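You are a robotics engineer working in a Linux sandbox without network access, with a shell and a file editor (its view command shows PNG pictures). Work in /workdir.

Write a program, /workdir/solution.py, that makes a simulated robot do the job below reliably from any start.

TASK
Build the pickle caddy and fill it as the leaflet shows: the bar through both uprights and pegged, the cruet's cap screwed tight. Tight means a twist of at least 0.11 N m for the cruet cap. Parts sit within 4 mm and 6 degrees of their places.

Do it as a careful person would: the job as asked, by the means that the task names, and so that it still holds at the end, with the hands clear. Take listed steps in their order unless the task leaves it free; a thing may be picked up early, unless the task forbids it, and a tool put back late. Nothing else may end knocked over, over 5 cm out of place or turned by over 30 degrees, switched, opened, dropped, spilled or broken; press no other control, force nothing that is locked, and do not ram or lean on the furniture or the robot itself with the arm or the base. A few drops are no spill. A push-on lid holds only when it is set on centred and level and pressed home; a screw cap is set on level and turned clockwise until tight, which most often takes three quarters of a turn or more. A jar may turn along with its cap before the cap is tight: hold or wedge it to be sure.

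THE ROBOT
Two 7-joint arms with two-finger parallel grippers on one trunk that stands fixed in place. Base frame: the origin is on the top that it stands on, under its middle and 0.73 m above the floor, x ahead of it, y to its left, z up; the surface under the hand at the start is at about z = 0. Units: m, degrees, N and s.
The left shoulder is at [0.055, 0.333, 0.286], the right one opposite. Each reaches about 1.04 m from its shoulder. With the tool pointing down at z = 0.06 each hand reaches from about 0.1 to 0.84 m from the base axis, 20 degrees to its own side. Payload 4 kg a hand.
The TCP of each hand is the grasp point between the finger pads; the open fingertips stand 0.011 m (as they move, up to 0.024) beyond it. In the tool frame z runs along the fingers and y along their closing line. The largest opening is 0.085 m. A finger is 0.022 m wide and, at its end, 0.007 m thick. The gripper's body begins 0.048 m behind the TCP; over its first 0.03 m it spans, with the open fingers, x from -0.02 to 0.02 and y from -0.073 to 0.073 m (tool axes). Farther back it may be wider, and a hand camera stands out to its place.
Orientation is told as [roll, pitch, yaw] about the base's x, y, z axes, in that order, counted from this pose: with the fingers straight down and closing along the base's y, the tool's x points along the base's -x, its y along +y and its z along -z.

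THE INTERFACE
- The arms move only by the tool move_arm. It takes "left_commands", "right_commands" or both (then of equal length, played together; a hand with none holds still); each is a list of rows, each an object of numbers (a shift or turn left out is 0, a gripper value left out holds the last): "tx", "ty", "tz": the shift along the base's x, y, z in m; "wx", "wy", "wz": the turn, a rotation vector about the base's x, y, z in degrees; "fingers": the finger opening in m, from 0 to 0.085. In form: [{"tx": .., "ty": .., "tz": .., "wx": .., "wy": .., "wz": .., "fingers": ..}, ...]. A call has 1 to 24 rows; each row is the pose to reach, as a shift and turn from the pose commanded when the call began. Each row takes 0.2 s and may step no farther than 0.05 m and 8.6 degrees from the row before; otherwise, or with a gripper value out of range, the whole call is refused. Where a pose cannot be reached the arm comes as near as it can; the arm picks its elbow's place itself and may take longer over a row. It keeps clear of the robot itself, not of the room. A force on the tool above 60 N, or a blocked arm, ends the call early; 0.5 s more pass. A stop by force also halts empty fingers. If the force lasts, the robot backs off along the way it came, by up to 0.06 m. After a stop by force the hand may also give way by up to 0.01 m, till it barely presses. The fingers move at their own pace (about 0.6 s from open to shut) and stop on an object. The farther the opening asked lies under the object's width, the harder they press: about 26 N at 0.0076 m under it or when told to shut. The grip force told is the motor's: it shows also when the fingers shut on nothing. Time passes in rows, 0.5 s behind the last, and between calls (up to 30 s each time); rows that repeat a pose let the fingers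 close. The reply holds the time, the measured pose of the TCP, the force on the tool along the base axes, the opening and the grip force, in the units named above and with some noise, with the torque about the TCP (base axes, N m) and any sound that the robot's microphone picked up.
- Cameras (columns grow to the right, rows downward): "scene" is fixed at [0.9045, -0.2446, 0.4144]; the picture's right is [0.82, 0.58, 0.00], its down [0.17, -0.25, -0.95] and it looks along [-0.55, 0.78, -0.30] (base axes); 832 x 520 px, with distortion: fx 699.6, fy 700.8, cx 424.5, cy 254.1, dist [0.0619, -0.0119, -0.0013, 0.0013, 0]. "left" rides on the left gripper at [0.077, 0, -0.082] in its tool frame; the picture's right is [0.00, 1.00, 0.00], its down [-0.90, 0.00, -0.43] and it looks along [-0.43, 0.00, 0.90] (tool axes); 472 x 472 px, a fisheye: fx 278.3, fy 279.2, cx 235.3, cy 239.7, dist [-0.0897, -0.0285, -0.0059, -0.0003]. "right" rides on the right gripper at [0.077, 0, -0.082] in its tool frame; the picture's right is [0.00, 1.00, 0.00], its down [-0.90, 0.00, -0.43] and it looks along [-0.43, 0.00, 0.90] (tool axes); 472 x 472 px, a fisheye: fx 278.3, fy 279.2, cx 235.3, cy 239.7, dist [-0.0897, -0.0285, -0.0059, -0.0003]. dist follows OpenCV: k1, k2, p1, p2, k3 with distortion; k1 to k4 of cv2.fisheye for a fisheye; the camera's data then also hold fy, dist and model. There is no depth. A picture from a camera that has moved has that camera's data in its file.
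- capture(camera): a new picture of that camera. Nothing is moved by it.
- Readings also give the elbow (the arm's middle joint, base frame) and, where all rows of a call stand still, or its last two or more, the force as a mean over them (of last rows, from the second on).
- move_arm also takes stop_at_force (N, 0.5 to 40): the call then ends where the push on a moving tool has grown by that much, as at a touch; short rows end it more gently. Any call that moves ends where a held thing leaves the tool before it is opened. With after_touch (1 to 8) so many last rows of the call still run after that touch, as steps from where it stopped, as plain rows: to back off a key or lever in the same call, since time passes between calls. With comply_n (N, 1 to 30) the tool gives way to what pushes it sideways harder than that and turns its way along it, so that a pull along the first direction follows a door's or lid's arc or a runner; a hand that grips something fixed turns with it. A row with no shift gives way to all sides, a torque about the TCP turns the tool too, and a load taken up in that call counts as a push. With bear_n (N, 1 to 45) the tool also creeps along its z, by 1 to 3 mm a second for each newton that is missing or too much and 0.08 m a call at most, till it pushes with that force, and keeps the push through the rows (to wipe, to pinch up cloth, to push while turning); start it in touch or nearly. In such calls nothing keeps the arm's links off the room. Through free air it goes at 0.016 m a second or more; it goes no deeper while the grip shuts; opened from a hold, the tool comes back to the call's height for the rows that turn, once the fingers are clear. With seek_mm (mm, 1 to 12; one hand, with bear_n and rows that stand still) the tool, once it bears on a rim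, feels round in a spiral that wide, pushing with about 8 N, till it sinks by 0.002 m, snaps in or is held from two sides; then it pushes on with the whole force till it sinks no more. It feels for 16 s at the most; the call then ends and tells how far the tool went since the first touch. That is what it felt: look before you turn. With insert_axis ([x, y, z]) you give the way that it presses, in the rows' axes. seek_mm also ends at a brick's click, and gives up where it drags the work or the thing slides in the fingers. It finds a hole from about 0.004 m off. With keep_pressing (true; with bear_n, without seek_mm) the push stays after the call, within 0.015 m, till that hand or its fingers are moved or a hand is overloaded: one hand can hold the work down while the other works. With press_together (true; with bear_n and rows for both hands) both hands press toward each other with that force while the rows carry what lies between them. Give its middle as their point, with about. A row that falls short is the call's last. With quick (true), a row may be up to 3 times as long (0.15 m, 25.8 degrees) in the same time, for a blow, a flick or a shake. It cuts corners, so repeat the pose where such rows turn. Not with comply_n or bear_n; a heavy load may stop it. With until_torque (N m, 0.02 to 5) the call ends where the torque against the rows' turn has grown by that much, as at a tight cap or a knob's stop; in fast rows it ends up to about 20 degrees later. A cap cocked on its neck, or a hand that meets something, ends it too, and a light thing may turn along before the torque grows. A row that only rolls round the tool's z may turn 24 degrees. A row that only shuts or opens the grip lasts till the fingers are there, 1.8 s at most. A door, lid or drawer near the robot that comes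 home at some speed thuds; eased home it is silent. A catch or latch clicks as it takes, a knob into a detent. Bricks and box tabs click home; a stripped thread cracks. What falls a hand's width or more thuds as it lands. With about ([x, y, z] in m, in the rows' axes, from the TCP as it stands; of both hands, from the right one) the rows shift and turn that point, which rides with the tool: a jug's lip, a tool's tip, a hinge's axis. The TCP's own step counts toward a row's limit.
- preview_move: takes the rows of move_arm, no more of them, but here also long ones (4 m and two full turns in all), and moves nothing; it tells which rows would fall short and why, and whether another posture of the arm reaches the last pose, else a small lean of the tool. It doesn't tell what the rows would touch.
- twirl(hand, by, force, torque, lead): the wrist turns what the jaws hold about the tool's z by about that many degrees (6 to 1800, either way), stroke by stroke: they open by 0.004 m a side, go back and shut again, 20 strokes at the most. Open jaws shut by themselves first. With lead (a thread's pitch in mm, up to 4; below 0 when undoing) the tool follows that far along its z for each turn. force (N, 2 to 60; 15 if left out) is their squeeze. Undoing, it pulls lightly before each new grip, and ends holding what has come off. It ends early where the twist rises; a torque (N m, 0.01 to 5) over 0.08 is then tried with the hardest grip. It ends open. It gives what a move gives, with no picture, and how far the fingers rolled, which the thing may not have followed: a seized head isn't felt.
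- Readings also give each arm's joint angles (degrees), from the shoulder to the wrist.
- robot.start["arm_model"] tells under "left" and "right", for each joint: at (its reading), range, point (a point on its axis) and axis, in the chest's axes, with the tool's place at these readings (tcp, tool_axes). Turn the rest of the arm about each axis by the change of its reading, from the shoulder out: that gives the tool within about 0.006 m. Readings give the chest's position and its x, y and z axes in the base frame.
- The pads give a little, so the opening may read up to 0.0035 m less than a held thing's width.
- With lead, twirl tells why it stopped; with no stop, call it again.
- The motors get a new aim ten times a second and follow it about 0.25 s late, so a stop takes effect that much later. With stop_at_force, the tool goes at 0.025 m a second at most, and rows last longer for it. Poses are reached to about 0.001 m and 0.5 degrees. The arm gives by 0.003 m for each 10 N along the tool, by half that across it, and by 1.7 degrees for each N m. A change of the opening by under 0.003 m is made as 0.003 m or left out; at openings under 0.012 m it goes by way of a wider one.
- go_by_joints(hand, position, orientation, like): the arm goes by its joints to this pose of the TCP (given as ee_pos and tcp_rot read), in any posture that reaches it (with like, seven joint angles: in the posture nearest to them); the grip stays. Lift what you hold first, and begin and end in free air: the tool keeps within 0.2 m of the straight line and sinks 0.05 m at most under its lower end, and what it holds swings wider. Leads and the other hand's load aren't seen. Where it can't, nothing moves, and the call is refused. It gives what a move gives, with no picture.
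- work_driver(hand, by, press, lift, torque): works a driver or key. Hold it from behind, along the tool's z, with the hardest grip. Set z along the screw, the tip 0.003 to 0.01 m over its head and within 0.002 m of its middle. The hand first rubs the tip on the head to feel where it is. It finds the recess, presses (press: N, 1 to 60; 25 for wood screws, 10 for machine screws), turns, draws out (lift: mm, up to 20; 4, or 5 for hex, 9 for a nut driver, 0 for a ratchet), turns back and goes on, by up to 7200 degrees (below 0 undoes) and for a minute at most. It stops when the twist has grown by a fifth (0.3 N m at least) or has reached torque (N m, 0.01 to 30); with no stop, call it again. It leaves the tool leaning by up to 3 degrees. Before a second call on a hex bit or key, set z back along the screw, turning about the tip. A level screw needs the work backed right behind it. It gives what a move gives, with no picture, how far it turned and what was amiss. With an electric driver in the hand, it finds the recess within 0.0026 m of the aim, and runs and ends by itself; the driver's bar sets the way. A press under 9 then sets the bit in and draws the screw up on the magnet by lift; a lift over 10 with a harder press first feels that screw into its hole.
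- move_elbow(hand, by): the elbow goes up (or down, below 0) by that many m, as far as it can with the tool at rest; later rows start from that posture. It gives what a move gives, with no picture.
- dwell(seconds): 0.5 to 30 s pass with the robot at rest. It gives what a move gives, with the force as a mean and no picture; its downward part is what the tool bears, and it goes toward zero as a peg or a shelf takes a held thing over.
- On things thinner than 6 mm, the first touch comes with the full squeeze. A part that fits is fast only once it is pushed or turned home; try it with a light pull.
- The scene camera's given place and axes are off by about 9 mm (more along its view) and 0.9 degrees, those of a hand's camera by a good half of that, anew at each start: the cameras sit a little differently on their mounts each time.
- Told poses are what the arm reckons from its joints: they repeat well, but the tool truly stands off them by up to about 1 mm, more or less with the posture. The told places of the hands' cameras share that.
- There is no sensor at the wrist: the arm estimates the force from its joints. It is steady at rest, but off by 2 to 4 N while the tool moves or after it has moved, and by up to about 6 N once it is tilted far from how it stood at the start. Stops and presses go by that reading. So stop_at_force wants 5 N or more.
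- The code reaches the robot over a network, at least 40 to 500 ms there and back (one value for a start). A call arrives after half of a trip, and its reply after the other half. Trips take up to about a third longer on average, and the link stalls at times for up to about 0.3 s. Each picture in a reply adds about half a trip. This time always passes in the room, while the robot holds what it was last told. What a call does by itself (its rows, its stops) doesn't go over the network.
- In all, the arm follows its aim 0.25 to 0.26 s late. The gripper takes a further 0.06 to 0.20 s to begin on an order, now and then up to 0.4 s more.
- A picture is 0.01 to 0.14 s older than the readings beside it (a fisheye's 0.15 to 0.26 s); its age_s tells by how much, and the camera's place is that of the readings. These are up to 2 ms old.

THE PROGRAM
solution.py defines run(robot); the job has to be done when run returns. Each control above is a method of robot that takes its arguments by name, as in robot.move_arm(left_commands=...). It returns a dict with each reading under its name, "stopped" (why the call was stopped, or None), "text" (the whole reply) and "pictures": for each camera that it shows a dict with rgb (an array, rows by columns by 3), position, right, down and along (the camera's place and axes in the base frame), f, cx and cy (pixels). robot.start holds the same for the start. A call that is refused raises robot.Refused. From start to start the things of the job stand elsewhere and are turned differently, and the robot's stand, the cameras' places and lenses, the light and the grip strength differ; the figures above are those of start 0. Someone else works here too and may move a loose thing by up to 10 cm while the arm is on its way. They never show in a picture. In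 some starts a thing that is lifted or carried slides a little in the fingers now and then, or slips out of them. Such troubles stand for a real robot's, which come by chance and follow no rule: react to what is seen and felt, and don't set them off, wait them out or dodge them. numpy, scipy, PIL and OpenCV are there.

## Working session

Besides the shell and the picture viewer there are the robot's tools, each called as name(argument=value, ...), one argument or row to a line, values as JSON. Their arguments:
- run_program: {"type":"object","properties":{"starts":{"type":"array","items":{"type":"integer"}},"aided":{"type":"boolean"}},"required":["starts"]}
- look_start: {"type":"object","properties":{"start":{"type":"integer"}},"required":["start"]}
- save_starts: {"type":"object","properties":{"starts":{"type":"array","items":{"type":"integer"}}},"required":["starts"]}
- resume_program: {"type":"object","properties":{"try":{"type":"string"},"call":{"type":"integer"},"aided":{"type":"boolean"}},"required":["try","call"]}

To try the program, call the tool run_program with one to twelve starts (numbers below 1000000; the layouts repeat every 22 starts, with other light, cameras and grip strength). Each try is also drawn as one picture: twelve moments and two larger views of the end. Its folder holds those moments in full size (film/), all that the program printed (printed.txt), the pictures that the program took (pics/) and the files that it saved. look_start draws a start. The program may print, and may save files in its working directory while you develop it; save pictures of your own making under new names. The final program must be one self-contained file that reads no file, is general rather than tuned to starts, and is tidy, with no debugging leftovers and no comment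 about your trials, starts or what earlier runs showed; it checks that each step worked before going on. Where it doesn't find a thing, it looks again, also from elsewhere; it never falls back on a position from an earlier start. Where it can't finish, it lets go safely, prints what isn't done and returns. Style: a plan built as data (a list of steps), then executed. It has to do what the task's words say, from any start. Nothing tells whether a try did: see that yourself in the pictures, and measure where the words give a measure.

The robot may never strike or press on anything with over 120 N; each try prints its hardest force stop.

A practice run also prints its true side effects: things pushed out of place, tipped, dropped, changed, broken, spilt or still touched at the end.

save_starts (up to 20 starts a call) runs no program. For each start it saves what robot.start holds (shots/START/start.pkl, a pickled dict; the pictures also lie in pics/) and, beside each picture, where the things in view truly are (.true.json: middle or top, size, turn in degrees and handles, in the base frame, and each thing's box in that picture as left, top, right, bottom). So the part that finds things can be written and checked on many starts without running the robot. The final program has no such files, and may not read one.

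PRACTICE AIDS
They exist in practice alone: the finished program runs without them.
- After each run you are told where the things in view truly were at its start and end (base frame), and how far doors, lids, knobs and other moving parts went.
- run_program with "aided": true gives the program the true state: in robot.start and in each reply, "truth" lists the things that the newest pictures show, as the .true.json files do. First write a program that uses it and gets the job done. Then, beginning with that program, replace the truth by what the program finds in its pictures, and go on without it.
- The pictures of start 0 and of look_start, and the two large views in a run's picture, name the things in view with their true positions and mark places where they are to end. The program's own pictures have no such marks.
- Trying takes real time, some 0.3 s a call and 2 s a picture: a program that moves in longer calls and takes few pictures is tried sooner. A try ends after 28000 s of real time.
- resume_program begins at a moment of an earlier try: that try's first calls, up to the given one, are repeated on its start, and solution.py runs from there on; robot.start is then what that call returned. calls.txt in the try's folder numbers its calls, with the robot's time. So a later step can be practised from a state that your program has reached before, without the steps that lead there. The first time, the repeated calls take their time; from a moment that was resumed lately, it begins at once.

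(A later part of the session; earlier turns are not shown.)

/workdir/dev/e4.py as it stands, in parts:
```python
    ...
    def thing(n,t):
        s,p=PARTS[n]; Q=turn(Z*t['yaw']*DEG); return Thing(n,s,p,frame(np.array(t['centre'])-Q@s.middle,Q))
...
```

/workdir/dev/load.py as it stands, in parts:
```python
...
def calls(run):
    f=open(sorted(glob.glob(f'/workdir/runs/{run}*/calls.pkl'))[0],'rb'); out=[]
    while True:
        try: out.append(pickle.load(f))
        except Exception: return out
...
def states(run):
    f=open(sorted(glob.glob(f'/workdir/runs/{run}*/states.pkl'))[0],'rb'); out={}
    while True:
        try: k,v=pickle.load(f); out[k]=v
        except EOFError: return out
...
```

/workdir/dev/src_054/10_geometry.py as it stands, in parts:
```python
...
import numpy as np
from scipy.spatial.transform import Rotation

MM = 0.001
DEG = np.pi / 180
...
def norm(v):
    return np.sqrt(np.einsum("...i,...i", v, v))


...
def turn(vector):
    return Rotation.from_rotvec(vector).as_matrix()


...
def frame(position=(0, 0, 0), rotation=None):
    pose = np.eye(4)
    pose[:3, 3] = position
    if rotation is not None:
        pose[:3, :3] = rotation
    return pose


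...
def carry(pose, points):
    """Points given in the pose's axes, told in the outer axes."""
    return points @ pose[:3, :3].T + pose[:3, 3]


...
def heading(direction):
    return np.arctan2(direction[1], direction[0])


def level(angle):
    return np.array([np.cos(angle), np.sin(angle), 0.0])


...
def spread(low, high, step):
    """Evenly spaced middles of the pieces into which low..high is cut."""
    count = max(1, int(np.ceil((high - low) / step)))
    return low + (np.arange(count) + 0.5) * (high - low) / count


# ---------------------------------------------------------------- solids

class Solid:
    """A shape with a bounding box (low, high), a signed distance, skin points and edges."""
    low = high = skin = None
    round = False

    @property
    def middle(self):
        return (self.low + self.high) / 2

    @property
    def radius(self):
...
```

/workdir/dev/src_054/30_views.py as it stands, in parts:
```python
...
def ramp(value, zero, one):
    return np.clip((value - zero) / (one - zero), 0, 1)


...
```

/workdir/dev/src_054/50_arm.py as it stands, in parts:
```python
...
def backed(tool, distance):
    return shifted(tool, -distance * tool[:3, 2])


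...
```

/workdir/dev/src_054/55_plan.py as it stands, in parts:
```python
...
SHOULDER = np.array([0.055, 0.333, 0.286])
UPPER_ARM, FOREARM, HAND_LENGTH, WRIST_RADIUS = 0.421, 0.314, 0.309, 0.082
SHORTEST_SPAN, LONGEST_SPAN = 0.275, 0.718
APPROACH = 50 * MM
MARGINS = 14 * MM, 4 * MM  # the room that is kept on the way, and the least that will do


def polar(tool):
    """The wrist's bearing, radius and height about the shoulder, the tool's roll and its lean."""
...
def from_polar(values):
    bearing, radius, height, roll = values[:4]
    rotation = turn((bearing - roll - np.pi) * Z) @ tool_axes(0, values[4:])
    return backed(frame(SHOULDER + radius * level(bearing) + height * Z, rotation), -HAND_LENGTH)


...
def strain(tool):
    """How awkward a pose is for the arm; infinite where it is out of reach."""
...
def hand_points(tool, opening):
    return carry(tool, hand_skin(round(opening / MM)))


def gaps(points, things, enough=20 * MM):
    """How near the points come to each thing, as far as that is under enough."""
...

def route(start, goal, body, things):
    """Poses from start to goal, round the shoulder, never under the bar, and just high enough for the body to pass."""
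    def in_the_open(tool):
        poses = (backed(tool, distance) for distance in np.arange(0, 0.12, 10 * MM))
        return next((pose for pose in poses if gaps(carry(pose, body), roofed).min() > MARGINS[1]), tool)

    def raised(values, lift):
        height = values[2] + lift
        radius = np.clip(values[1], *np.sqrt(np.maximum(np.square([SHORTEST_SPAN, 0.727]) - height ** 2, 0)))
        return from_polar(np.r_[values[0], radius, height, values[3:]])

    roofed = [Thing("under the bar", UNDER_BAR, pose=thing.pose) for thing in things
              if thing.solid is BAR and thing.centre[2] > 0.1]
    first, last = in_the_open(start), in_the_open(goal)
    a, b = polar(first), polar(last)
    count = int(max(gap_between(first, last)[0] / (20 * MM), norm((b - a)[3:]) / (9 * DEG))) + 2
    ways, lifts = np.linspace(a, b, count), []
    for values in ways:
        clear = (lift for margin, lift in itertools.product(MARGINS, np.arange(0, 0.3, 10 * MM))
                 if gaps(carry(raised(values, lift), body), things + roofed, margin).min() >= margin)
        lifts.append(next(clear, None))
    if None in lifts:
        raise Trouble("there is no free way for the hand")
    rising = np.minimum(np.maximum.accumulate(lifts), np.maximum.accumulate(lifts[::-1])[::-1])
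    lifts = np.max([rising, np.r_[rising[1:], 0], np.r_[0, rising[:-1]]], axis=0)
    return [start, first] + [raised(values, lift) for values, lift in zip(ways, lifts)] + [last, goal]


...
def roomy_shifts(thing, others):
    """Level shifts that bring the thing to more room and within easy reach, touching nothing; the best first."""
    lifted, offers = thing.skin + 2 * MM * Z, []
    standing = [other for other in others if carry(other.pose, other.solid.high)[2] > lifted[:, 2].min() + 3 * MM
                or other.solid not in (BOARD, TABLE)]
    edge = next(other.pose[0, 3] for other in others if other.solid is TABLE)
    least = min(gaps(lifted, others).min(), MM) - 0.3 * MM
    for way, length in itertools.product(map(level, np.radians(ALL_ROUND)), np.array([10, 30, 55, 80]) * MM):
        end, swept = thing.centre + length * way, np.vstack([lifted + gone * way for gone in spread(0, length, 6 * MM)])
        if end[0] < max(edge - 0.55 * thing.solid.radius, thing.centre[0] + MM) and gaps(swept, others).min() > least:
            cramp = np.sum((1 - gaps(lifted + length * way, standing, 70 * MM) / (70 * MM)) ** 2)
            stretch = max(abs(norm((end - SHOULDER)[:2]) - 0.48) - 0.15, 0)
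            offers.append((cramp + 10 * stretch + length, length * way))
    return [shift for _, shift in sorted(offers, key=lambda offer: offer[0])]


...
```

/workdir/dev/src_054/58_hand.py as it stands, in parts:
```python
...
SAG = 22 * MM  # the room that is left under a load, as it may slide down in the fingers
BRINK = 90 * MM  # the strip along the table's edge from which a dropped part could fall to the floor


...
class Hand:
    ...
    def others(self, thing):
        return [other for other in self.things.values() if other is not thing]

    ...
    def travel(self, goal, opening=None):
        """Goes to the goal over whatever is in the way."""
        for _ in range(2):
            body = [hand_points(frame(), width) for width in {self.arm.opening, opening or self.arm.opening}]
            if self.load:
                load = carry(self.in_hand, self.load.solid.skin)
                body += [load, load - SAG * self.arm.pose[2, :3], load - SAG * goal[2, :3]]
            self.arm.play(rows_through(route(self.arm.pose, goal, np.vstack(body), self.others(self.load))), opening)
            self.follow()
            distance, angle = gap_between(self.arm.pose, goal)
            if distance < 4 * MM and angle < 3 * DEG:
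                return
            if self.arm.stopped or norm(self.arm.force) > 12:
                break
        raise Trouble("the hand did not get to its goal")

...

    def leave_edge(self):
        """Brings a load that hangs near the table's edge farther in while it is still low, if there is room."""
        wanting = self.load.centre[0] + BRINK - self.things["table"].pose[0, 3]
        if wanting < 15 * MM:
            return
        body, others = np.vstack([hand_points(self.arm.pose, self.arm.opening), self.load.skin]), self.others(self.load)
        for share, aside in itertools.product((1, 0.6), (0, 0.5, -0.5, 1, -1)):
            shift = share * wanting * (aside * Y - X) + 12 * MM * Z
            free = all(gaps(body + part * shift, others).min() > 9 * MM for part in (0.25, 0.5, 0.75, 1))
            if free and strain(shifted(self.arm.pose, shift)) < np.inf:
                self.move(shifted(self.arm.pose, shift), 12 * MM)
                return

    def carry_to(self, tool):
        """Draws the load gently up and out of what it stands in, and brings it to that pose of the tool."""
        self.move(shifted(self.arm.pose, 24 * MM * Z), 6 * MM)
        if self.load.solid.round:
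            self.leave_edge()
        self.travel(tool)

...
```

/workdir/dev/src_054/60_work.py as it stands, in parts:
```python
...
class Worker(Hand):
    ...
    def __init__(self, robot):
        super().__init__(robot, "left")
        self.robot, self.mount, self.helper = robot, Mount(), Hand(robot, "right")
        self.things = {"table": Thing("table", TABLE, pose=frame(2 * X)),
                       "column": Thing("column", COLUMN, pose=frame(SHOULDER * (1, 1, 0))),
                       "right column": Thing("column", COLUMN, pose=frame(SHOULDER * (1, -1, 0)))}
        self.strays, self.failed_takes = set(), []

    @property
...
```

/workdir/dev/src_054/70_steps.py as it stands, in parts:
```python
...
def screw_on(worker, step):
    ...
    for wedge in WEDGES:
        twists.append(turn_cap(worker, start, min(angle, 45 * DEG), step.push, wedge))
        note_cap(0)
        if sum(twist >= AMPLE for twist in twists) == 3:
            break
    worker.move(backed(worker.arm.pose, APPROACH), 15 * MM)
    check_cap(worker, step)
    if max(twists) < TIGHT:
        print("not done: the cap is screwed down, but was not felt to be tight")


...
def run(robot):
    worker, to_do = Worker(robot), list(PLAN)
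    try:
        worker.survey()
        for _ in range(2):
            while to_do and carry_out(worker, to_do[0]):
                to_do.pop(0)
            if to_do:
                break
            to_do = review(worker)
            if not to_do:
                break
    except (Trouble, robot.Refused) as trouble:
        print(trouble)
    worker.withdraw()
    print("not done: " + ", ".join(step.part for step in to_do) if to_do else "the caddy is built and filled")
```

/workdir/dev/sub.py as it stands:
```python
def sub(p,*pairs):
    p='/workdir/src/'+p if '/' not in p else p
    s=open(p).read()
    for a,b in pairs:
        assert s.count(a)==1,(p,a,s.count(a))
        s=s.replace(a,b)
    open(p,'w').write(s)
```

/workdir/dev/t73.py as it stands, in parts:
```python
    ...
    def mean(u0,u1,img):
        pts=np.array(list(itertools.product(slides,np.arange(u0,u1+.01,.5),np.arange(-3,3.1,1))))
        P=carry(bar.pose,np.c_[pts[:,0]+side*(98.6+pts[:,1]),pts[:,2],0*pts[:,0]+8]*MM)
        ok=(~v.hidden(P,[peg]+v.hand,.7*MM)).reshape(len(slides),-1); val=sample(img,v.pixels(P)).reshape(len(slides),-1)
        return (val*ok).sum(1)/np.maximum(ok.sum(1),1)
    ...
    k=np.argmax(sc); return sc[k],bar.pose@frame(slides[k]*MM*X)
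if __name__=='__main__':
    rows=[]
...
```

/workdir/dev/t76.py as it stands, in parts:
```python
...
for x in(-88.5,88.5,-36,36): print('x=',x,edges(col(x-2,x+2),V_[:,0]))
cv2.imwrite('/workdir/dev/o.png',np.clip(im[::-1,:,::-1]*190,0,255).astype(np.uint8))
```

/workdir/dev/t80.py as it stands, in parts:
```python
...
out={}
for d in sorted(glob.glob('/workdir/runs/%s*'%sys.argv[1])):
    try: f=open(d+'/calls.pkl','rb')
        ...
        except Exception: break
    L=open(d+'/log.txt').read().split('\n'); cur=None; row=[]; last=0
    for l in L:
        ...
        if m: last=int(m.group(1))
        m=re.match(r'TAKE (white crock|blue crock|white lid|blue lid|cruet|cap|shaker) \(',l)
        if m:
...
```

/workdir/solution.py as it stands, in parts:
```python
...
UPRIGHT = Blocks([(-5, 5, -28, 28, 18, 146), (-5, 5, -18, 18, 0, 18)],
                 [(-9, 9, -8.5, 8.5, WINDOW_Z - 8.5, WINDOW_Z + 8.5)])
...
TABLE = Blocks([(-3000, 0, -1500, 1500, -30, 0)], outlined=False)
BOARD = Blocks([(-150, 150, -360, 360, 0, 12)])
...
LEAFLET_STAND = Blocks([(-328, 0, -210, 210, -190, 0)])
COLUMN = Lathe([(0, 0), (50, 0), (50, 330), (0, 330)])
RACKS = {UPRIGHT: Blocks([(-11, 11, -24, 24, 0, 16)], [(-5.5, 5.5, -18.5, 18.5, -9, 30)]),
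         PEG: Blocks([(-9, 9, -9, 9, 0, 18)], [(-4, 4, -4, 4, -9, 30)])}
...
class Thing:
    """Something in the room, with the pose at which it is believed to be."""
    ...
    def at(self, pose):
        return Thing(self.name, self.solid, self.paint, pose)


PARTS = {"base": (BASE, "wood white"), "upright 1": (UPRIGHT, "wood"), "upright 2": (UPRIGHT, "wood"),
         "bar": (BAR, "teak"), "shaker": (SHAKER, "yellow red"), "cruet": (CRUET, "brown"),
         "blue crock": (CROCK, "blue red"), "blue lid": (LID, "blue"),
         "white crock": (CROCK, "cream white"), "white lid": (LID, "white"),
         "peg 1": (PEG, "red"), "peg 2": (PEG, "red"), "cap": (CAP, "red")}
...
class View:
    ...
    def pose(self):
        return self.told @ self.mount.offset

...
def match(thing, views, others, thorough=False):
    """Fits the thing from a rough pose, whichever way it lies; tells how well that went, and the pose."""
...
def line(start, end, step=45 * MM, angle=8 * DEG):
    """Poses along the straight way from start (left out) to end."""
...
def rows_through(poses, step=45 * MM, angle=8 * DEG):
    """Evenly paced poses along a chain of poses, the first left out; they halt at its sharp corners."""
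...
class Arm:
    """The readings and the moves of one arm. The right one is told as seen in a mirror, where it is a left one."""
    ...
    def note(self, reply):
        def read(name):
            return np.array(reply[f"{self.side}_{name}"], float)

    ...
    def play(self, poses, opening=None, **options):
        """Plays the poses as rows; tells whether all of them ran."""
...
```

```bash
cd /workdir/dev && cat sub.py load.py && python3 - <<'E'
from sub import sub
sub('10_geometry.py',("from scipy.spatial.transform import Rotation\n","""from scipy.sparse import csgraph, csr_matrix
from scipy.spatial import KDTree
from scipy.spatial.transform import Rotation
"""),
("""    return low + (np.arange(count) + 0.5) * (high - low) / count
""","""    return low + (np.arange(count) + 0.5) * (high - low) / count


def cheapest_path(rates, first, last):
    \"\"\"The cells of a grid, from first to last, over which the rates add up to the least.\"\"\"
    cells = np.argwhere(np.ones(rates.shape))
    pairs = KDTree(cells).query_pairs(1.8, output_type="ndarray").T
    costs = norm(cells[pairs[0]] - cells[pairs[1]]) * rates.ravel()[pairs].mean(axis=0)
    links = csr_matrix((costs, tuple(pairs)), (rates.size, rates.size))
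    _, onward = csgraph.dijkstra(links, False, np.ravel_multi_index(last, rates.shape), return_predecessors=True)
    path = [np.ravel_multi_index(first, rates.shape)]
    while onward[path[-1]] >= 0:
        path.append(onward[path[-1]])
    return cells[path]
"""))
sub('55_plan.py',
("""MARGINS = 14 * MM, 4 * MM  # the room that is kept on the way, and the least that will do
""","""MARGINS = 14 * MM, 4 * MM  # the room that is kept on the way, and the least that will do
BRINK = 90 * MM  # the strip along the table's edge from which a dropped part could fall to the floor
"""),
('''def route(start, goal, body, things):
''','''def seen_from_above(points):
    """The points as complex numbers about the shoulder."""
    return (points - SHOULDER) @ (1, 1j, 0)


def skyline(things):
    """A function that tells, for places seen from above, the height of the tallest thing there or close by."""
    def cells(places):
        return tuple(np.clip(part / (5 * MM) + 200.5, 0, 400).astype(int) for part in (places.real, places.imag))

    points = np.vstack([thing.skin for thing in things if thing.solid is not TABLE])
    tops = np.zeros((401, 401))
    np.maximum.at(tops, cells(seen_from_above(points)), points[:, 2])
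    tops = cv2.dilate(tops, cv2.getStructuringElement(cv2.MORPH_ELLIPSE, (11, 11)))
    return lambda places: tops[cells(places)]


def underside(points):
    """The lowest of the points in each column of 8 mm."""
    points = points[np.argsort(points[:, 2])]
    return points[np.unique(np.rint(points[:, :2] / (8 * MM)), axis=0, return_index=True)[1]]


def low_way(a, b, body, things):
    """Polar poses from a to b that keep a load low and off the brink, where a slip does it the least harm."""
    def risks(pose):
        tool = from_polar(np.r_[0, 0, pose])
        points = underside(carry(tool, body))
        places = (radii[:, None] + seen_from_above(np.vstack([points, tool[:3, 3]]))) * sweeps[:, None, None]
        lift = np.maximum((tops(places[..., :-1]) + MARGINS[0] - points[:, 2]).max(axis=-1), 0)
        overhang = np.maximum(SHOULDER[0] + places[..., -1].real + BRINK - edge, 0)
        return (1 + ((points[:, 2].min() + lift) / (40 * MM)) ** 2) * (1 + (overhang / (40 * MM)) ** 2)

    tops, edge = skyline(things), table_end(things)
    poses = np.linspace(a, b, int(norm((b - a)[3:]) / (10 * DEG)) + 2)[:, 2:]
    bearings = spread(min(a[0], b[0]) - 25 * DEG, max(a[0], b[0]) + 25 * DEG, 1.7 * DEG)
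    radii, sweeps = spread(min(a[1], b[1], 0.24), max(a[1], b[1], 0.62), 12 * MM), np.exp(1j * bearings)
    first, last = ((k, np.abs(bearings - end[0]).argmin(), np.abs(radii - end[1]).argmin())
                   for k, end in ((0, a), (len(poses) - 1, b)))
    k, i, j = cheapest_path(np.array([risks(pose) for pose in poses]), first, last).T
    ways = np.vstack([a, np.c_[bearings[i], radii[j], poses[k]], b])
    for _ in range(3):
        ways[1:-1] = (ways[:-2] + 2 * ways[1:-1] + ways[2:]) / 4
    return ways


def route(start, goal, body, things, keep_low=False):
'''),
("""    ways, lifts = np.linspace(a, b, count), []
""","""    ways, lifts = low_way(a, b, body, things) if keep_low and count > 3 else np.linspace(a, b, count), []
"""),
("""    edge = next(other.pose[0, 3] for other in others if other.solid is TABLE)
    least = min(gaps(lifted, others).min(), MM) - 0.3 * MM
""","""    edge, least = table_end(others), min(gaps(lifted, others).min(), MM) - 0.3 * MM
"""),
('''def seen_from_above(points):
''','''def table_end(things):
    return next(thing.pose[0, 3] for thing in things if thing.solid is TABLE)


def seen_from_above(points):
'''))
s=open('../src/58_hand.py').read()
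i=s.index('    def leave_edge(self):'); j=s.index('    def carry_to(self')
open('../src/58_hand.py','w').write(s[:i]+s[j:])
sub('58_hand.py',
("BRINK = 90 * MM  # the strip along the table's edge from which a dropped part could fall to the floor\n",""),
("""        if self.load.solid.round:
            self.leave_edge()
""",""),
('''        """Goes to the goal over whatever is in the way."""
''','''        """Goes to the goal over whatever is in the way; with a load that could roll or break, rather round it."""
        fragile = self.load is not None and self.load.solid.round
'''),
("""            self.arm.play(rows_through(route(self.arm.pose, goal, np.vstack(body), self.others(self.load))), opening)
""","""            way = route(self.arm.pose, goal, np.vstack(body), self.others(self.load), fragile)
            self.arm.play(rows_through(way), opening)
"""))
sub('60_work.py',("        self.strays, self.failed_takes = set(), []\n","        self.strays, self.failed_takes, self.doubts = set(), [], {}\n"))
sub('70_steps.py',
("""        print("not done: the cap is screwed down, but was not felt to be tight")
""","""        worker.doubts[step.part] = "it is screwed down, but was not felt to be tight"
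"""),
("""    print("not done: " + ", ".join(step.part for step in to_do) if to_do else "the caddy is built and filled")""",
"""    undone = [f"{part} ({doubt})" for part, doubt in worker.doubts.items()] + [step.part for step in to_do]
    print("not done: " + ", ".join(undone) if undone else "the caddy is built and filled")"""))
E
cd .. && ./build.sh dev/trace.py && cat > dev/t81.py <<'E'
import sys,glob,pickle,re,time,numpy as np,cv2
exec(open('/workdir/solution.py').read())
def loadall(p):
    f=open(p,'rb'); out=[]
    while True:
        try: out.append(pickle.load(f))
        except Exception: return out
class W: pass
def pose_of(r):
    a=Arm.__new__(Arm); a.side='left'; a.signs=np.ones(6); a.note(r); return a
def cases(pattern):
  for d in sorted(glob.glob('/workdir/runs/%s*'%pattern)):
    C=loadall(d+'/calls.pkl'); S=dict(loadall(d+'/states.pkl')); last=0
    for l in open(d+'/log.txt').read().split('\n'):
        m=re.match(r'  #(\d+)',l)
        if m: last=int(m.group(1))
        m=re.match(r'TAKE (white crock|blue crock|white lid|blue lid|cruet|cap|shaker) \(',l)
        if not m: continue
        n=last+1
        while C[n][0]!='capture': n+=1
        st=S[n]
        if not st['load']: continue
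        things={}
        for k,(nm,p) in st['things'].items():
            so,pa=PARTS[nm] if nm in PARTS else ({'table':TABLE,'column':COLUMN,'board':BOARD,'leaflet':LEAFLET_STAND}.get(nm) or RACKS[PARTS[k[8:]][0]],'black')
            things[k]=Thing(nm,so,pa,np.array(p))
        a,g=pose_of(C[last+1][2]),pose_of(C[n-1][2]).pose
        load=things.pop(st['load']); sk=carry(st['in_hand'],load.solid.skin)
        body=np.vstack([hand_points(frame(),a.opening),sk,sk-SAG*a.pose[2,:3],sk-SAG*g[2,:3]])
        yield d[-8:],load.name,a.pose,g,body,sk,list(things.values())
if __name__=='__main__':
    tiles={}; stats=[]
    for run,name,s,g,body,sk,things in cases(sys.argv[1]):
        if run not in tiles: tiles[run]=np.full((330,560,3),255,np.uint8); fresh=True
        im=tiles[run]; px=lambda p:np.rint(np.c_[(p[:,1]-0.08)*500,(p[:,0]-0.0)*500]).astype(np.int32)
        if fresh:
            for t in things:
                if t.solid is not TABLE: cv2.polylines(im,[cv2.convexHull(px(t.skin))],True,(0,0,0) if t.solid is UPRIGHT else (170,170,170),1)
            e=int(table_end(things)*500); cv2.line(im,(0,e),(560,e),(0,0,255)); cv2.putText(im,run,(5,320),0,0.5,0); fresh=False
        row=[]
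        for low in (False,True):
            t0=time.process_time(); way=route(s,g,body,things,low); rows=rows_through(way); dt=time.process_time()-t0
            P=np.array([p[:3,3] for p in way]); bot=np.array([carry(p,sk)[:,2].min() for p in way])
            L=norm(np.diff(P,axis=0)); 
            fine=[q for a_,b_ in zip([s]+rows,rows) for q in line(a_,b_,8*MM,3*DEG)]
            gap=min(gaps(carry(p,body[:-2*len(sk)]),things).min() for p in fine[2:]) if low else 0
            row+=[bot.max()*1000,L.sum()*1000,len(rows),(table_end(things)-P[:,0].max())*1000,dt,gap*1000,max(strain(p) for p in way)]
        stats.append(row); print(run,'%-11s'%name,'old bot%3.0f len%4.0f rows%2d edge%3.0f cpu%.1f'%tuple(row[:5]),'| new bot%3.0f len%4.0f rows%2d edge%3.0f cpu%.1f gap%.0f strain%.1f'%tuple(row[7:]),flush=True)
        for p,q,b in zip(px(P),px(P)[1:],bot): cv2.line(im,tuple(map(int,p)),tuple(map(int,q)),(0,160,0) if b<0.085 else (255,100,0) if b<0.14 else (0,0,255),1,cv2.LINE_AA)
    T=list(tiles.values()); T+=[T[0]*0]*(-len(T)%3)
    cv2.imwrite('/workdir/dev/o.png',np.vstack([np.hstack(T[i:i+3]) for i in range(0,len(T),3)]))
E
export OMP_NUM_THREADS=1 OPENBLAS_NUM_THREADS=1; time python3 dev/t81.py 054_start13
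```

```text
def sub(p,*pairs):
    p='/workdir/src/'+p if '/' not in p else p
    s=open(p).read()
    for a,b in pairs:
        assert s.count(a)==1,(p,a,s.count(a))
        s=s.replace(a,b)
    open(p,'w').write(s)
import glob,pickle,sys,json,time,os
sys.path.insert(0,'/workdir/dev')
from v import sheet,grid
exec(''.join(open(f).read() for f in sorted(glob.glob('/workdir/src/[0-9]*.py'))))
def tool_of(r,side='left'):
    return frame(r[side+'_ee_pos'],Rotation.from_euler('xyz',r[side+'_tcp_rot'],degrees=True).as_matrix()@np.diag([-1.,1,-1]))
TN={'caddy base':'base','white pickle crock':'white crock','blue pickle crock':'blue crock','soy cruet':'cruet','chilli shaker':'shaker','caddy upright':'upright','locking peg':'peg','carrying bar':'bar','white crock lid':'white lid','blue crock lid':'blue lid','cruet cap':'cap','pickle caddy leaflet':'leaflet','black board':'board'}
def truths(lists):
    T={}
    for L in lists:
        for t in L or []:
            if t['name'] in TN: T[(TN[t['name']],round(t['centre'][1],1) if TN[t['name']] in('upright','peg') else 0)]=t
    out={}
    for (n,_),t in sorted(T.items()):
        if n in('upright','peg'): n=n+(' 2' if n+' 1' in out else ' 1')
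        out[n]=t
    return out
def true_thing(n,t):
    s,p=PARTS[n]; R=turn(Z*t['yaw']*DEG)
    return Thing(n,s,p,frame(np.array(t['centre'])-R@s.middle,R))
def survey_data(s):
    d=pickle.load(open(glob.glob(f'/workdir/runs/007_start{s}/log.pkl')[0],'rb')); m=Mount()
    V=[View(l['pic'],tool_of(l['read']),l['read']['left_opening'],m) for l in d['log']]
    return V,m,truths([d['start']['truth']]+[l['truth'] for l in d['log']])
SURV=[1,2,3,4,6,7,9,10,11,12,13,17]
def draw(v,things,box=None,scale=4,others=True,focus=None):
    im=cv2.resize(v.rgb,None,fx=scale,fy=scale,interpolation=cv2.INTER_CUBIC)
    for t in things:
        o=Outline(v,t,[x for x in things if x is not t] if others else [])
        if len(o):
            for p,r in zip(v.pixels(carry(t.pose,o.points)),o.rim): cv2.circle(im,tuple(np.rint((p+0.5)*scale-0.5).astype(int)),1,(0,255,0) if r else (0,255,255),-1)
    if box:
        c=v.pixels(things[0].centre if focus is None else focus)*scale; h=box*scale//2
        im=cv2.copyMakeBorder(im,2*h,2*h,2*h,2*h,0); c=np.clip(c,-h,472*scale+h).astype(int)+2*h
        im=im[c[1]-h:c[1]+h,c[0]-h:c[0]+h]
    return im
def calls(run):
    f=open(sorted(glob.glob(f'/workdir/runs/{run}*/calls.pkl'))[0],'rb'); out=[]
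    while True:
        try: out.append(pickle.load(f))
        except Exception: return out
def run_views(run,m=None,cam='left'):
    m=m or Mount(); V={}; last=None
    for i,(n,kw,r) in enumerate(calls(run)):
        if isinstance(r,str): continue
        if 'left_ee_pos' in r: last=r
        if n=='capture' and kw['camera']==cam:
            V[i]=View(r['pictures'][cam],tool_of(last,cam),last[cam+'_opening'],m); V[i].truth=r.get('truth')
    return V,m
def states(run):
    f=open(sorted(glob.glob(f'/workdir/runs/{run}*/states.pkl'))[0],'rb'); out={}
    while True:
        try: k,v=pickle.load(f); out[k]=v
        except EOFError: return out
def things_of(st):
    out={}
    for k,(n,p) in st['things'].items():
        so,pa=PARTS[n] if n in PARTS else ({'table':TABLE,'column':COLUMN,'board':BOARD,'leaflet':LEAFLET_STAND}.get(n) or RACKS[PARTS[k[8:]][0]],'black')
        out[k]=Thing(n,so,pa,np.array(p))
    return out
class Run:
    def __init__(s,run):
        s.C=calls(run); s.S=states(run); s.m=Mount(); s.caps=[i for i,c in enumerate(s.C) if c[0]=='capture']; s.m.offset=s.S[s.caps[-1]]['mount']
    def view(s,i):
        r=s.C[i][2]; last=s.C[i-1][2]; v=View(r['pictures']['left'],tool_of(last),last['left_opening'],s.m); v.truth=r.get('truth'); return v
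    def things(s,i): return things_of(s.S[i])
    def after(s,i): return things_of(s.S[s.caps[min(s.caps.index(i)+1,len(s.caps)-1)]])
    def truth(s,i,t):
        c=[x for x in s.C[i][2].get('truth') or [] if TN.get(x['name'])==t.name.rstrip(' 12')]
        return min(c,key=lambda x:norm(t.centre-x['centre'])) if c else None
start132 white crock old bot211 len 458 rows20 edge186 cpu0.3 | new bot 87 len 333 rows17 edge133 cpu0.3 gap17 strain0.0
start132 blue crock  old bot209 len 539 rows18 edge179 cpu0.3 | new bot109 len 579 rows21 edge182 cpu0.4 gap8 strain0.1
start132 white lid   old bot 56 len 112 rows 7 edge210 cpu0.0 | new bot 56 len 115 rows 7 edge210 cpu0.1 gap20 strain0.2
start132 white lid   old bot211 len 551 rows19 edge159 cpu0.2 | new bot120 len 495 rows21 edge 92 cpu0.3 gap20 strain0.0
start132 blue lid    old bot215 len 451 rows17 edge183 cpu0.3 | new bot133 len 390 rows18 edge183 cpu0.3 gap20 strain0.0
start132 cruet       old bot116 len 398 rows21 edge 67 cpu0.3 | new bot 61 len 685 rows30 edge 89 cpu0.9 gap20 strain0.6
start132 cruet       old bot207 len 623 rows28 edge178 cpu0.4 | new bot107 len 529 rows27 edge194 cpu0.5 gap7 strain0.3
start132 cap         old bot 57 len 146 rows 8 edge209 cpu0.0 | new bot 57 len 149 rows 8 edge209 cpu0.1 gap20 strain0.3
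start132 cap         old bot213 len 462 rows17 edge201 cpu0.2 | new bot134 len 500 rows22 edge212 cpu0.4 gap19 strain0.0
start132 shaker      old bot134 len 312 rows13 edge 55 cpu0.2 | new bot 79 len 536 rows23 edge 55 cpu0.4 gap20 strain0.0
start135 white crock old bot193 len 805 rows31 edge 19 cpu0.5 | new bot 82 len 669 rows28 edge 27 cpu0.7 gap20 strain0.0
start135 white crock old bot129 len 460 rows22 edge167 cpu0.3 | new bot 78 len 437 rows18 edge135 cpu0.3 gap19 strain0.1
start135 blue crock  old bot136 len 410 rows17 edge122 cpu0.3 | new bot110 len 403 rows15 edge122 cpu0.3 gap12 strain0.0
start135 white lid   old bot118 len 315 rows13 edge159 cpu0.1 | new bot133 len 369 rows16 edge181 cpu0.4 gap14 strain0.7
start135 blue lid    old bot140 len 449 rows21 edge122 cpu0.2 | new bot122 len 460 rows18 edge122 cpu0.4 gap20 strain0.0
start135 cruet       old bot135 len 571 rows19 edge105 cpu0.4 | new bot128 len 566 rows20 edge149 cpu0.6 gap18 strain0.0
start135 cap         old bot135 len 423 rows16 edge136 cpu0.1 | new bot133 len 486 rows19 edge143 cpu0.3 gap17 strain0.5
start135 shaker      old bot 91 len 177 rows10 edge126 cpu0.1 | new bot 77 len 181 rows 9 edge126 cpu0.1 gap20 strain0.0
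start137 white crock old bot 70 len 275 rows14 edge 20 cpu0.1 | new bot 63 len 307 rows17 edge 20 cpu0.3 gap20 strain0.0
start137 white crock old bot211 len 466 rows16 edge105 cpu0.3 | new bot 84 len 393 rows16 edge 54 cpu0.3 gap15 strain0.0
start137 blue crock  old bot209 len 902 rows31 edge 69 cpu0.9 | new bot 75 len 843 rows33 edge191 cpu1.2 gap20 strain0.8
start137 blue crock  old bot211 len 546 rows20 edge101 cpu0.4 | new bot107 len 439 rows17 edge101 cpu0.4 gap15 strain0.0
start137 white lid   old bot 57 len 153 rows 8 edge208 cpu0.1 | new bot 57 len 155 rows 9 edge208 cpu0.1 gap20 strain0.1
start137 white lid   old bot212 len 531 rows19 edge105 cpu0.2 | new bot133 len 476 rows21 edge 37 cpu0.3 gap19 strain0.0
start137 blue lid    old bot212 len 495 rows21 edge102 cpu0.3 | new bot113 len 358 rows14 edge102 cpu0.3 gap20 strain0.0
start137 cruet       old bot208 len 680 rows28 edge141 cpu0.3 | new bot 78 len 502 rows24 edge179 cpu0.5 gap19 strain0.3
start137 cap         old bot 57 len 149 rows 8 edge228 cpu0.1 | new bot 57 len 149 rows 8 edge228 cpu0.1 gap20 strain0.2
start137 cap         old bot217 len 408 rows18 edge176 cpu0.2 | new bot142 len 364 rows19 edge176 cpu0.3 gap14 strain0.0
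start137 shaker      old bot205 len 439 rows17 edge173 cpu0.2 | new bot 77 len 280 rows11 edge173 cpu0.2 gap19 strain0.0
start139 white crock old bot212 len 524 rows27 edge169 cpu0.4 | new bot148 len 476 rows30 edge188 cpu0.5 gap12 strain1.4
start139 blue crock  old bot108 len 339 rows14 edge 20 cpu0.3 | new bot 76 len 550 rows21 edge 20 cpu0.5 gap16 strain0.5
start139 blue crock  old bot210 len 503 rows19 edge190 cpu0.4 | new bot108 len 387 rows16 edge194 cpu0.4 gap15 strain0.0
start139 white lid   old bot 58 len  80 rows 6 edge170 cpu0.0 | new bot 58 len  81 rows 6 edge170 cpu0.1 gap20 strain0.0
start139 white lid   old bot210 len 575 rows27 edge126 cpu0.3 | new bot121 len 542 rows24 edge173 cpu0.5 gap20 straininf
start139 blue lid    old bot206 len 403 rows19 edge193 cpu0.3 | new bot112 len 306 rows14 edge193 cpu0.3 gap19 strain0.0
start139 cruet       old bot137 len 619 rows21 edge 86 cpu0.2 | new bot137 len 635 rows24 edge 78 cpu0.5 gap11 strain0.0
start139 cap         old bot163 len 474 rows20 edge 91 cpu0.2 | new bot145 len 515 rows20 edge 39 cpu0.3 gap18 strain0.1
start139 shaker      old bot210 len 586 rows23 edge118 cpu0.5 | new bot 85 len 482 rows18 edge 46 cpu0.5 gap17 strain0.0
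real	0m31.721s
user	0m30.852s
sys	0m0.485s
```

View /workdir/dev/o.png

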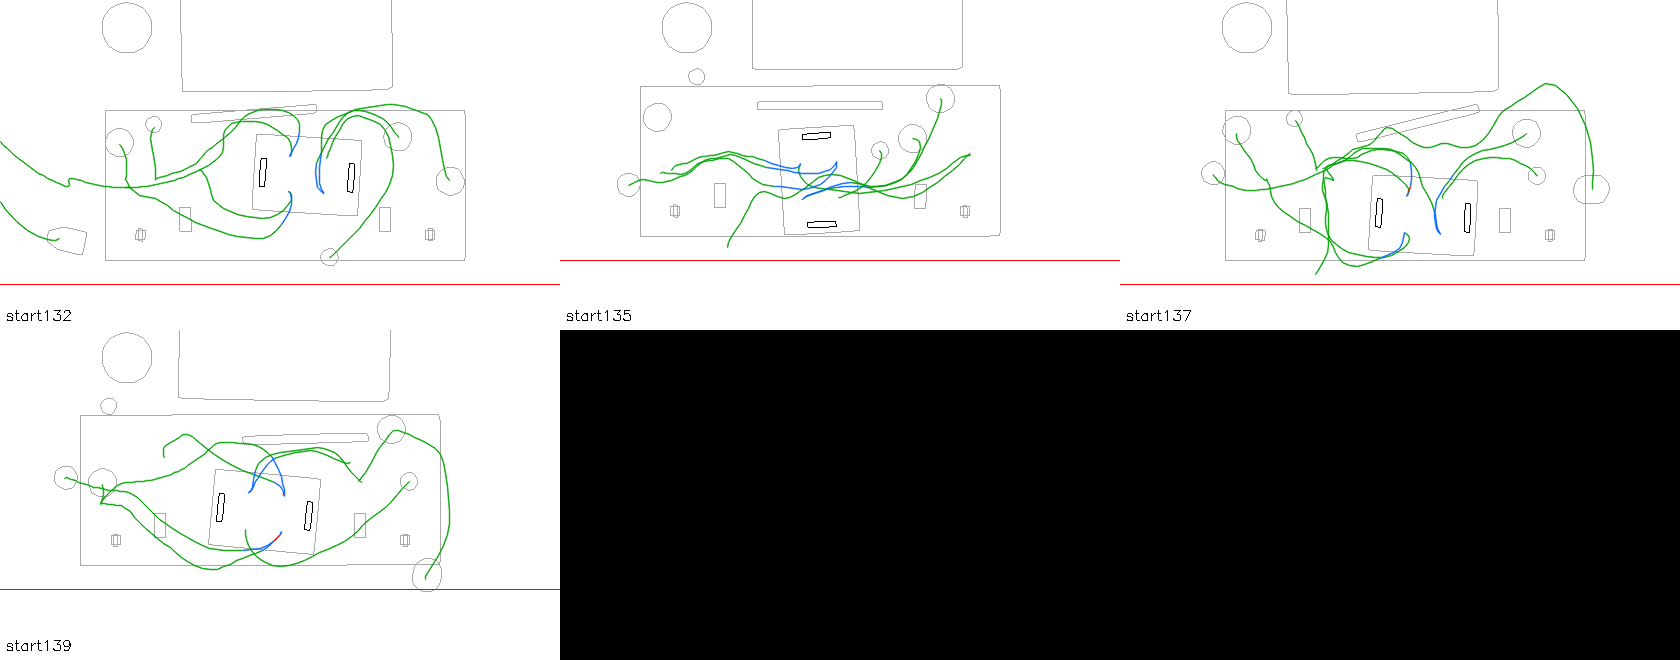

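```bash
cd /workdir/dev && python3 - <<'E'
from sub import sub
s=open('../src/55_plan.py').read()
i=s.index('def low_way('); j=s.index('def route(')
new='''def low_way(first, last, body, things):
    """Polar poses from first to last that keep a load low and off the brink, where a slip does it the least harm."""
    def pose_at(share, bearing, radius):
        """The tool at that place about the shoulder, with that share of its turning and rising done."""
        tool = from_polar(a + share * (b - a))
        place = SHOULDER * (1, 1, 0) + radius * level(bearing) + np.interp(share, (0, 1), (first[2, 3], last[2, 3])) * Z
        return frame(place, turn((bearing - heading(tool[:3, 3] - SHOULDER)) * Z) @ tool[:3, :3])

    def risks(share):
        tool = pose_at(share, 0, 0)
        points = underside(carry(tool, body))
        places = (radii[:, None] + seen_from_above(points)) * np.exp(1j * bearings)[:, None, None]
        height = points[:, 2].min() + np.maximum((tops(places) + MARGINS[0] - points[:, 2]).max(axis=-1), 0)
        overhang = np.maximum(SHOULDER[0] + np.outer(np.cos(bearings), radii) + BRINK - table_end(things), 0)
        spans = norm(backed(tool, HAND_LENGTH)[:3, 3] - SHOULDER + np.outer(radii, X))
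        awkward = ramp(spans, 0.31, SHORTEST_SPAN) + ramp(spans, 0.68, LONGEST_SPAN)
        return (1 + (height / (40 * MM)) ** 2) * (1 + (overhang / (40 * MM)) ** 2 + 10 * awkward)

    a, b, tops = polar(first), polar(last), skyline(things)
    ends = seen_from_above(np.array([first[:3, 3], last[:3, 3]]))
    ends = np.c_[(0, 1), np.angle(ends), np.abs(ends)]
    shares, bearings, radii = ticks = (np.linspace(0, 1, int(norm((b - a)[3:]) / (10 * DEG)) + 2),
                                       spread(ends[:, 1].min() - 25 * DEG, ends[:, 1].max() + 25 * DEG, 1.7 * DEG),
                                       spread(min(*ends[:, 2], 0.22), max(*ends[:, 2], 0.66), 12 * MM))
    cells = cheapest_path(np.array([risks(share) for share in shares]),
                          *([np.abs(axis - value).argmin() for axis, value in zip(ticks, end)] for end in ends))
    path = np.vstack([ends[0], np.column_stack([axis[k] for axis, k in zip(ticks, cells.T)]), ends[1]])
    for _ in range(3):
        path[1:-1] = (path[:-2] + 2 * path[1:-1] + path[2:]) / 4
    return [polar(pose_at(*values)) for values in path]


'''
open('../src/55_plan.py','w').write(s[:i]+new+s[j:])
sub('55_plan.py',("low_way(a, b, body, things) if keep_low","low_way(first, last, body, things) if keep_low"))
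sub('58_hand.py',("rows_through(way), opening","rows_through(way, (30 if fragile else 45) * MM), opening"))
sub('/workdir/dev/t81.py',("rows=rows_through(way)","rows=rows_through(way,0.03 if low else 0.045)"),
("stats.append(row); print(","stats.append(row); (len(sys.argv)>2 or row[7]>140 or row[12]<9 or row[13]>1 or row[8]>row[1]+150) and print("),
("    T=list(tiles.values())","    print(len(stats),np.percentile(np.minimum(stats,1e4),(0,10,50,90,100),axis=0).round(1))\n    T=list(tiles.values())"))
E
cd .. && ./build.sh dev/trace.py; export OMP_NUM_THREADS=1 OPENBLAS_NUM_THREADS=1; time python3 -c "
import numpy as np,sys; np.set_printoptions(suppress=True,linewidth=200); sys.argv=['','054']; exec(open('dev/t81.py').read())"
```

```text
start132 blue crock  old bot209 len 539 rows18 edge179 cpu0.4 | new bot109 len 596 rows28 edge182 cpu0.4 gap8 strain0.1
start132 cruet       old bot207 len 623 rows28 edge178 cpu0.3 | new bot107 len 524 rows30 edge193 cpu0.6 gap7 strain0.3
start132 shaker      old bot134 len 312 rows13 edge 55 cpu0.3 | new bot 79 len 535 rows24 edge 55 cpu0.4 gap20 strain0.0
start135 cap         old bot135 len 423 rows16 edge136 cpu0.1 | new bot145 len 467 rows22 edge145 cpu0.4 gap17 strain0.1
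start137 cap         old bot217 len 408 rows18 edge176 cpu0.2 | new bot142 len 367 rows20 edge176 cpu0.3 gap14 strain0.0
start139 white crock old bot212 len 524 rows27 edge169 cpu0.4 | new bot148 len 462 rows32 edge188 cpu0.7 gap12 strain1.4
start139 blue crock  old bot108 len 339 rows14 edge 20 cpu0.3 | new bot 77 len 540 rows25 edge 20 cpu0.4 gap19 strain0.5
start140 cruet       old bot136 len 397 rows17 edge150 cpu0.3 | new bot107 len 632 rows27 edge153 cpu0.4 gap7 strain0.0
start140 cap         old bot175 len 329 rows16 edge152 cpu0.2 | new bot157 len 351 rows18 edge138 cpu0.4 gap17 strain0.0
start143 cruet       old bot211 len 679 rows24 edge 58 cpu0.5 | new bot138 len 673 rows34 edge 65 cpu0.7 gap8 strain0.1
start143 cap         old bot215 len 472 rows18 edge151 cpu0.2 | new bot143 len 537 rows25 edge 51 cpu0.3 gap20 strain0.1
start153 cruet       old bot211 len 655 rows24 edge 90 cpu0.5 | new bot127 len 649 rows30 edge 78 cpu0.6 gap4 strain0.0
start153 cap         old bot212 len 439 rows17 edge189 cpu0.2 | new bot145 len 528 rows24 edge 54 cpu0.3 gap17 strain0.0
start278 cap         old bot142 len 356 rows14 edge179 cpu0.2 | new bot162 len 438 rows21 edge140 cpu0.5 gap19 strain0.0
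start291 cruet       old bot208 len 675 rows21 edge142 cpu0.4 | new bot138 len 573 rows25 edge176 cpu0.5 gap3 strain0.1
start307 cruet       old bot211 len 655 rows24 edge 90 cpu0.5 | new bot138 len 565 rows28 edge 94 cpu0.6 gap7 strain0.0
start307 cap         old bot212 len 439 rows17 edge189 cpu0.2 | new bot145 len 537 rows23 edge 48 cpu0.4 gap19 strain0.0
120 [[ 56.   80.3   6.   17.9   0.    0.    0.   56.   80.7   6.   17.9   0.1   3.1   0. ]
 [ 57.5 153.1   8.   58.2   0.1   0.    0.   57.2 152.8  10.   47.7   0.1  12.2   0. ]
 [142.8 439.4  17.  141.9   0.2   0.    0.   90.7 388.7  19.5 130.2   0.3  19.4   0. ]
 [213.  599.9  23.1 208.7   0.4   0.    0.3 136.9 572.9  28.  209.9   0.5  20.    0.3]
 [216.5 902.4  32.  261.5   0.9   0.    1.4 162.4 815.8  38.  270.2   1.1  20.    1.4]]
real	1m28.880s
user	1m27.137s
sys	0m0.806s
```

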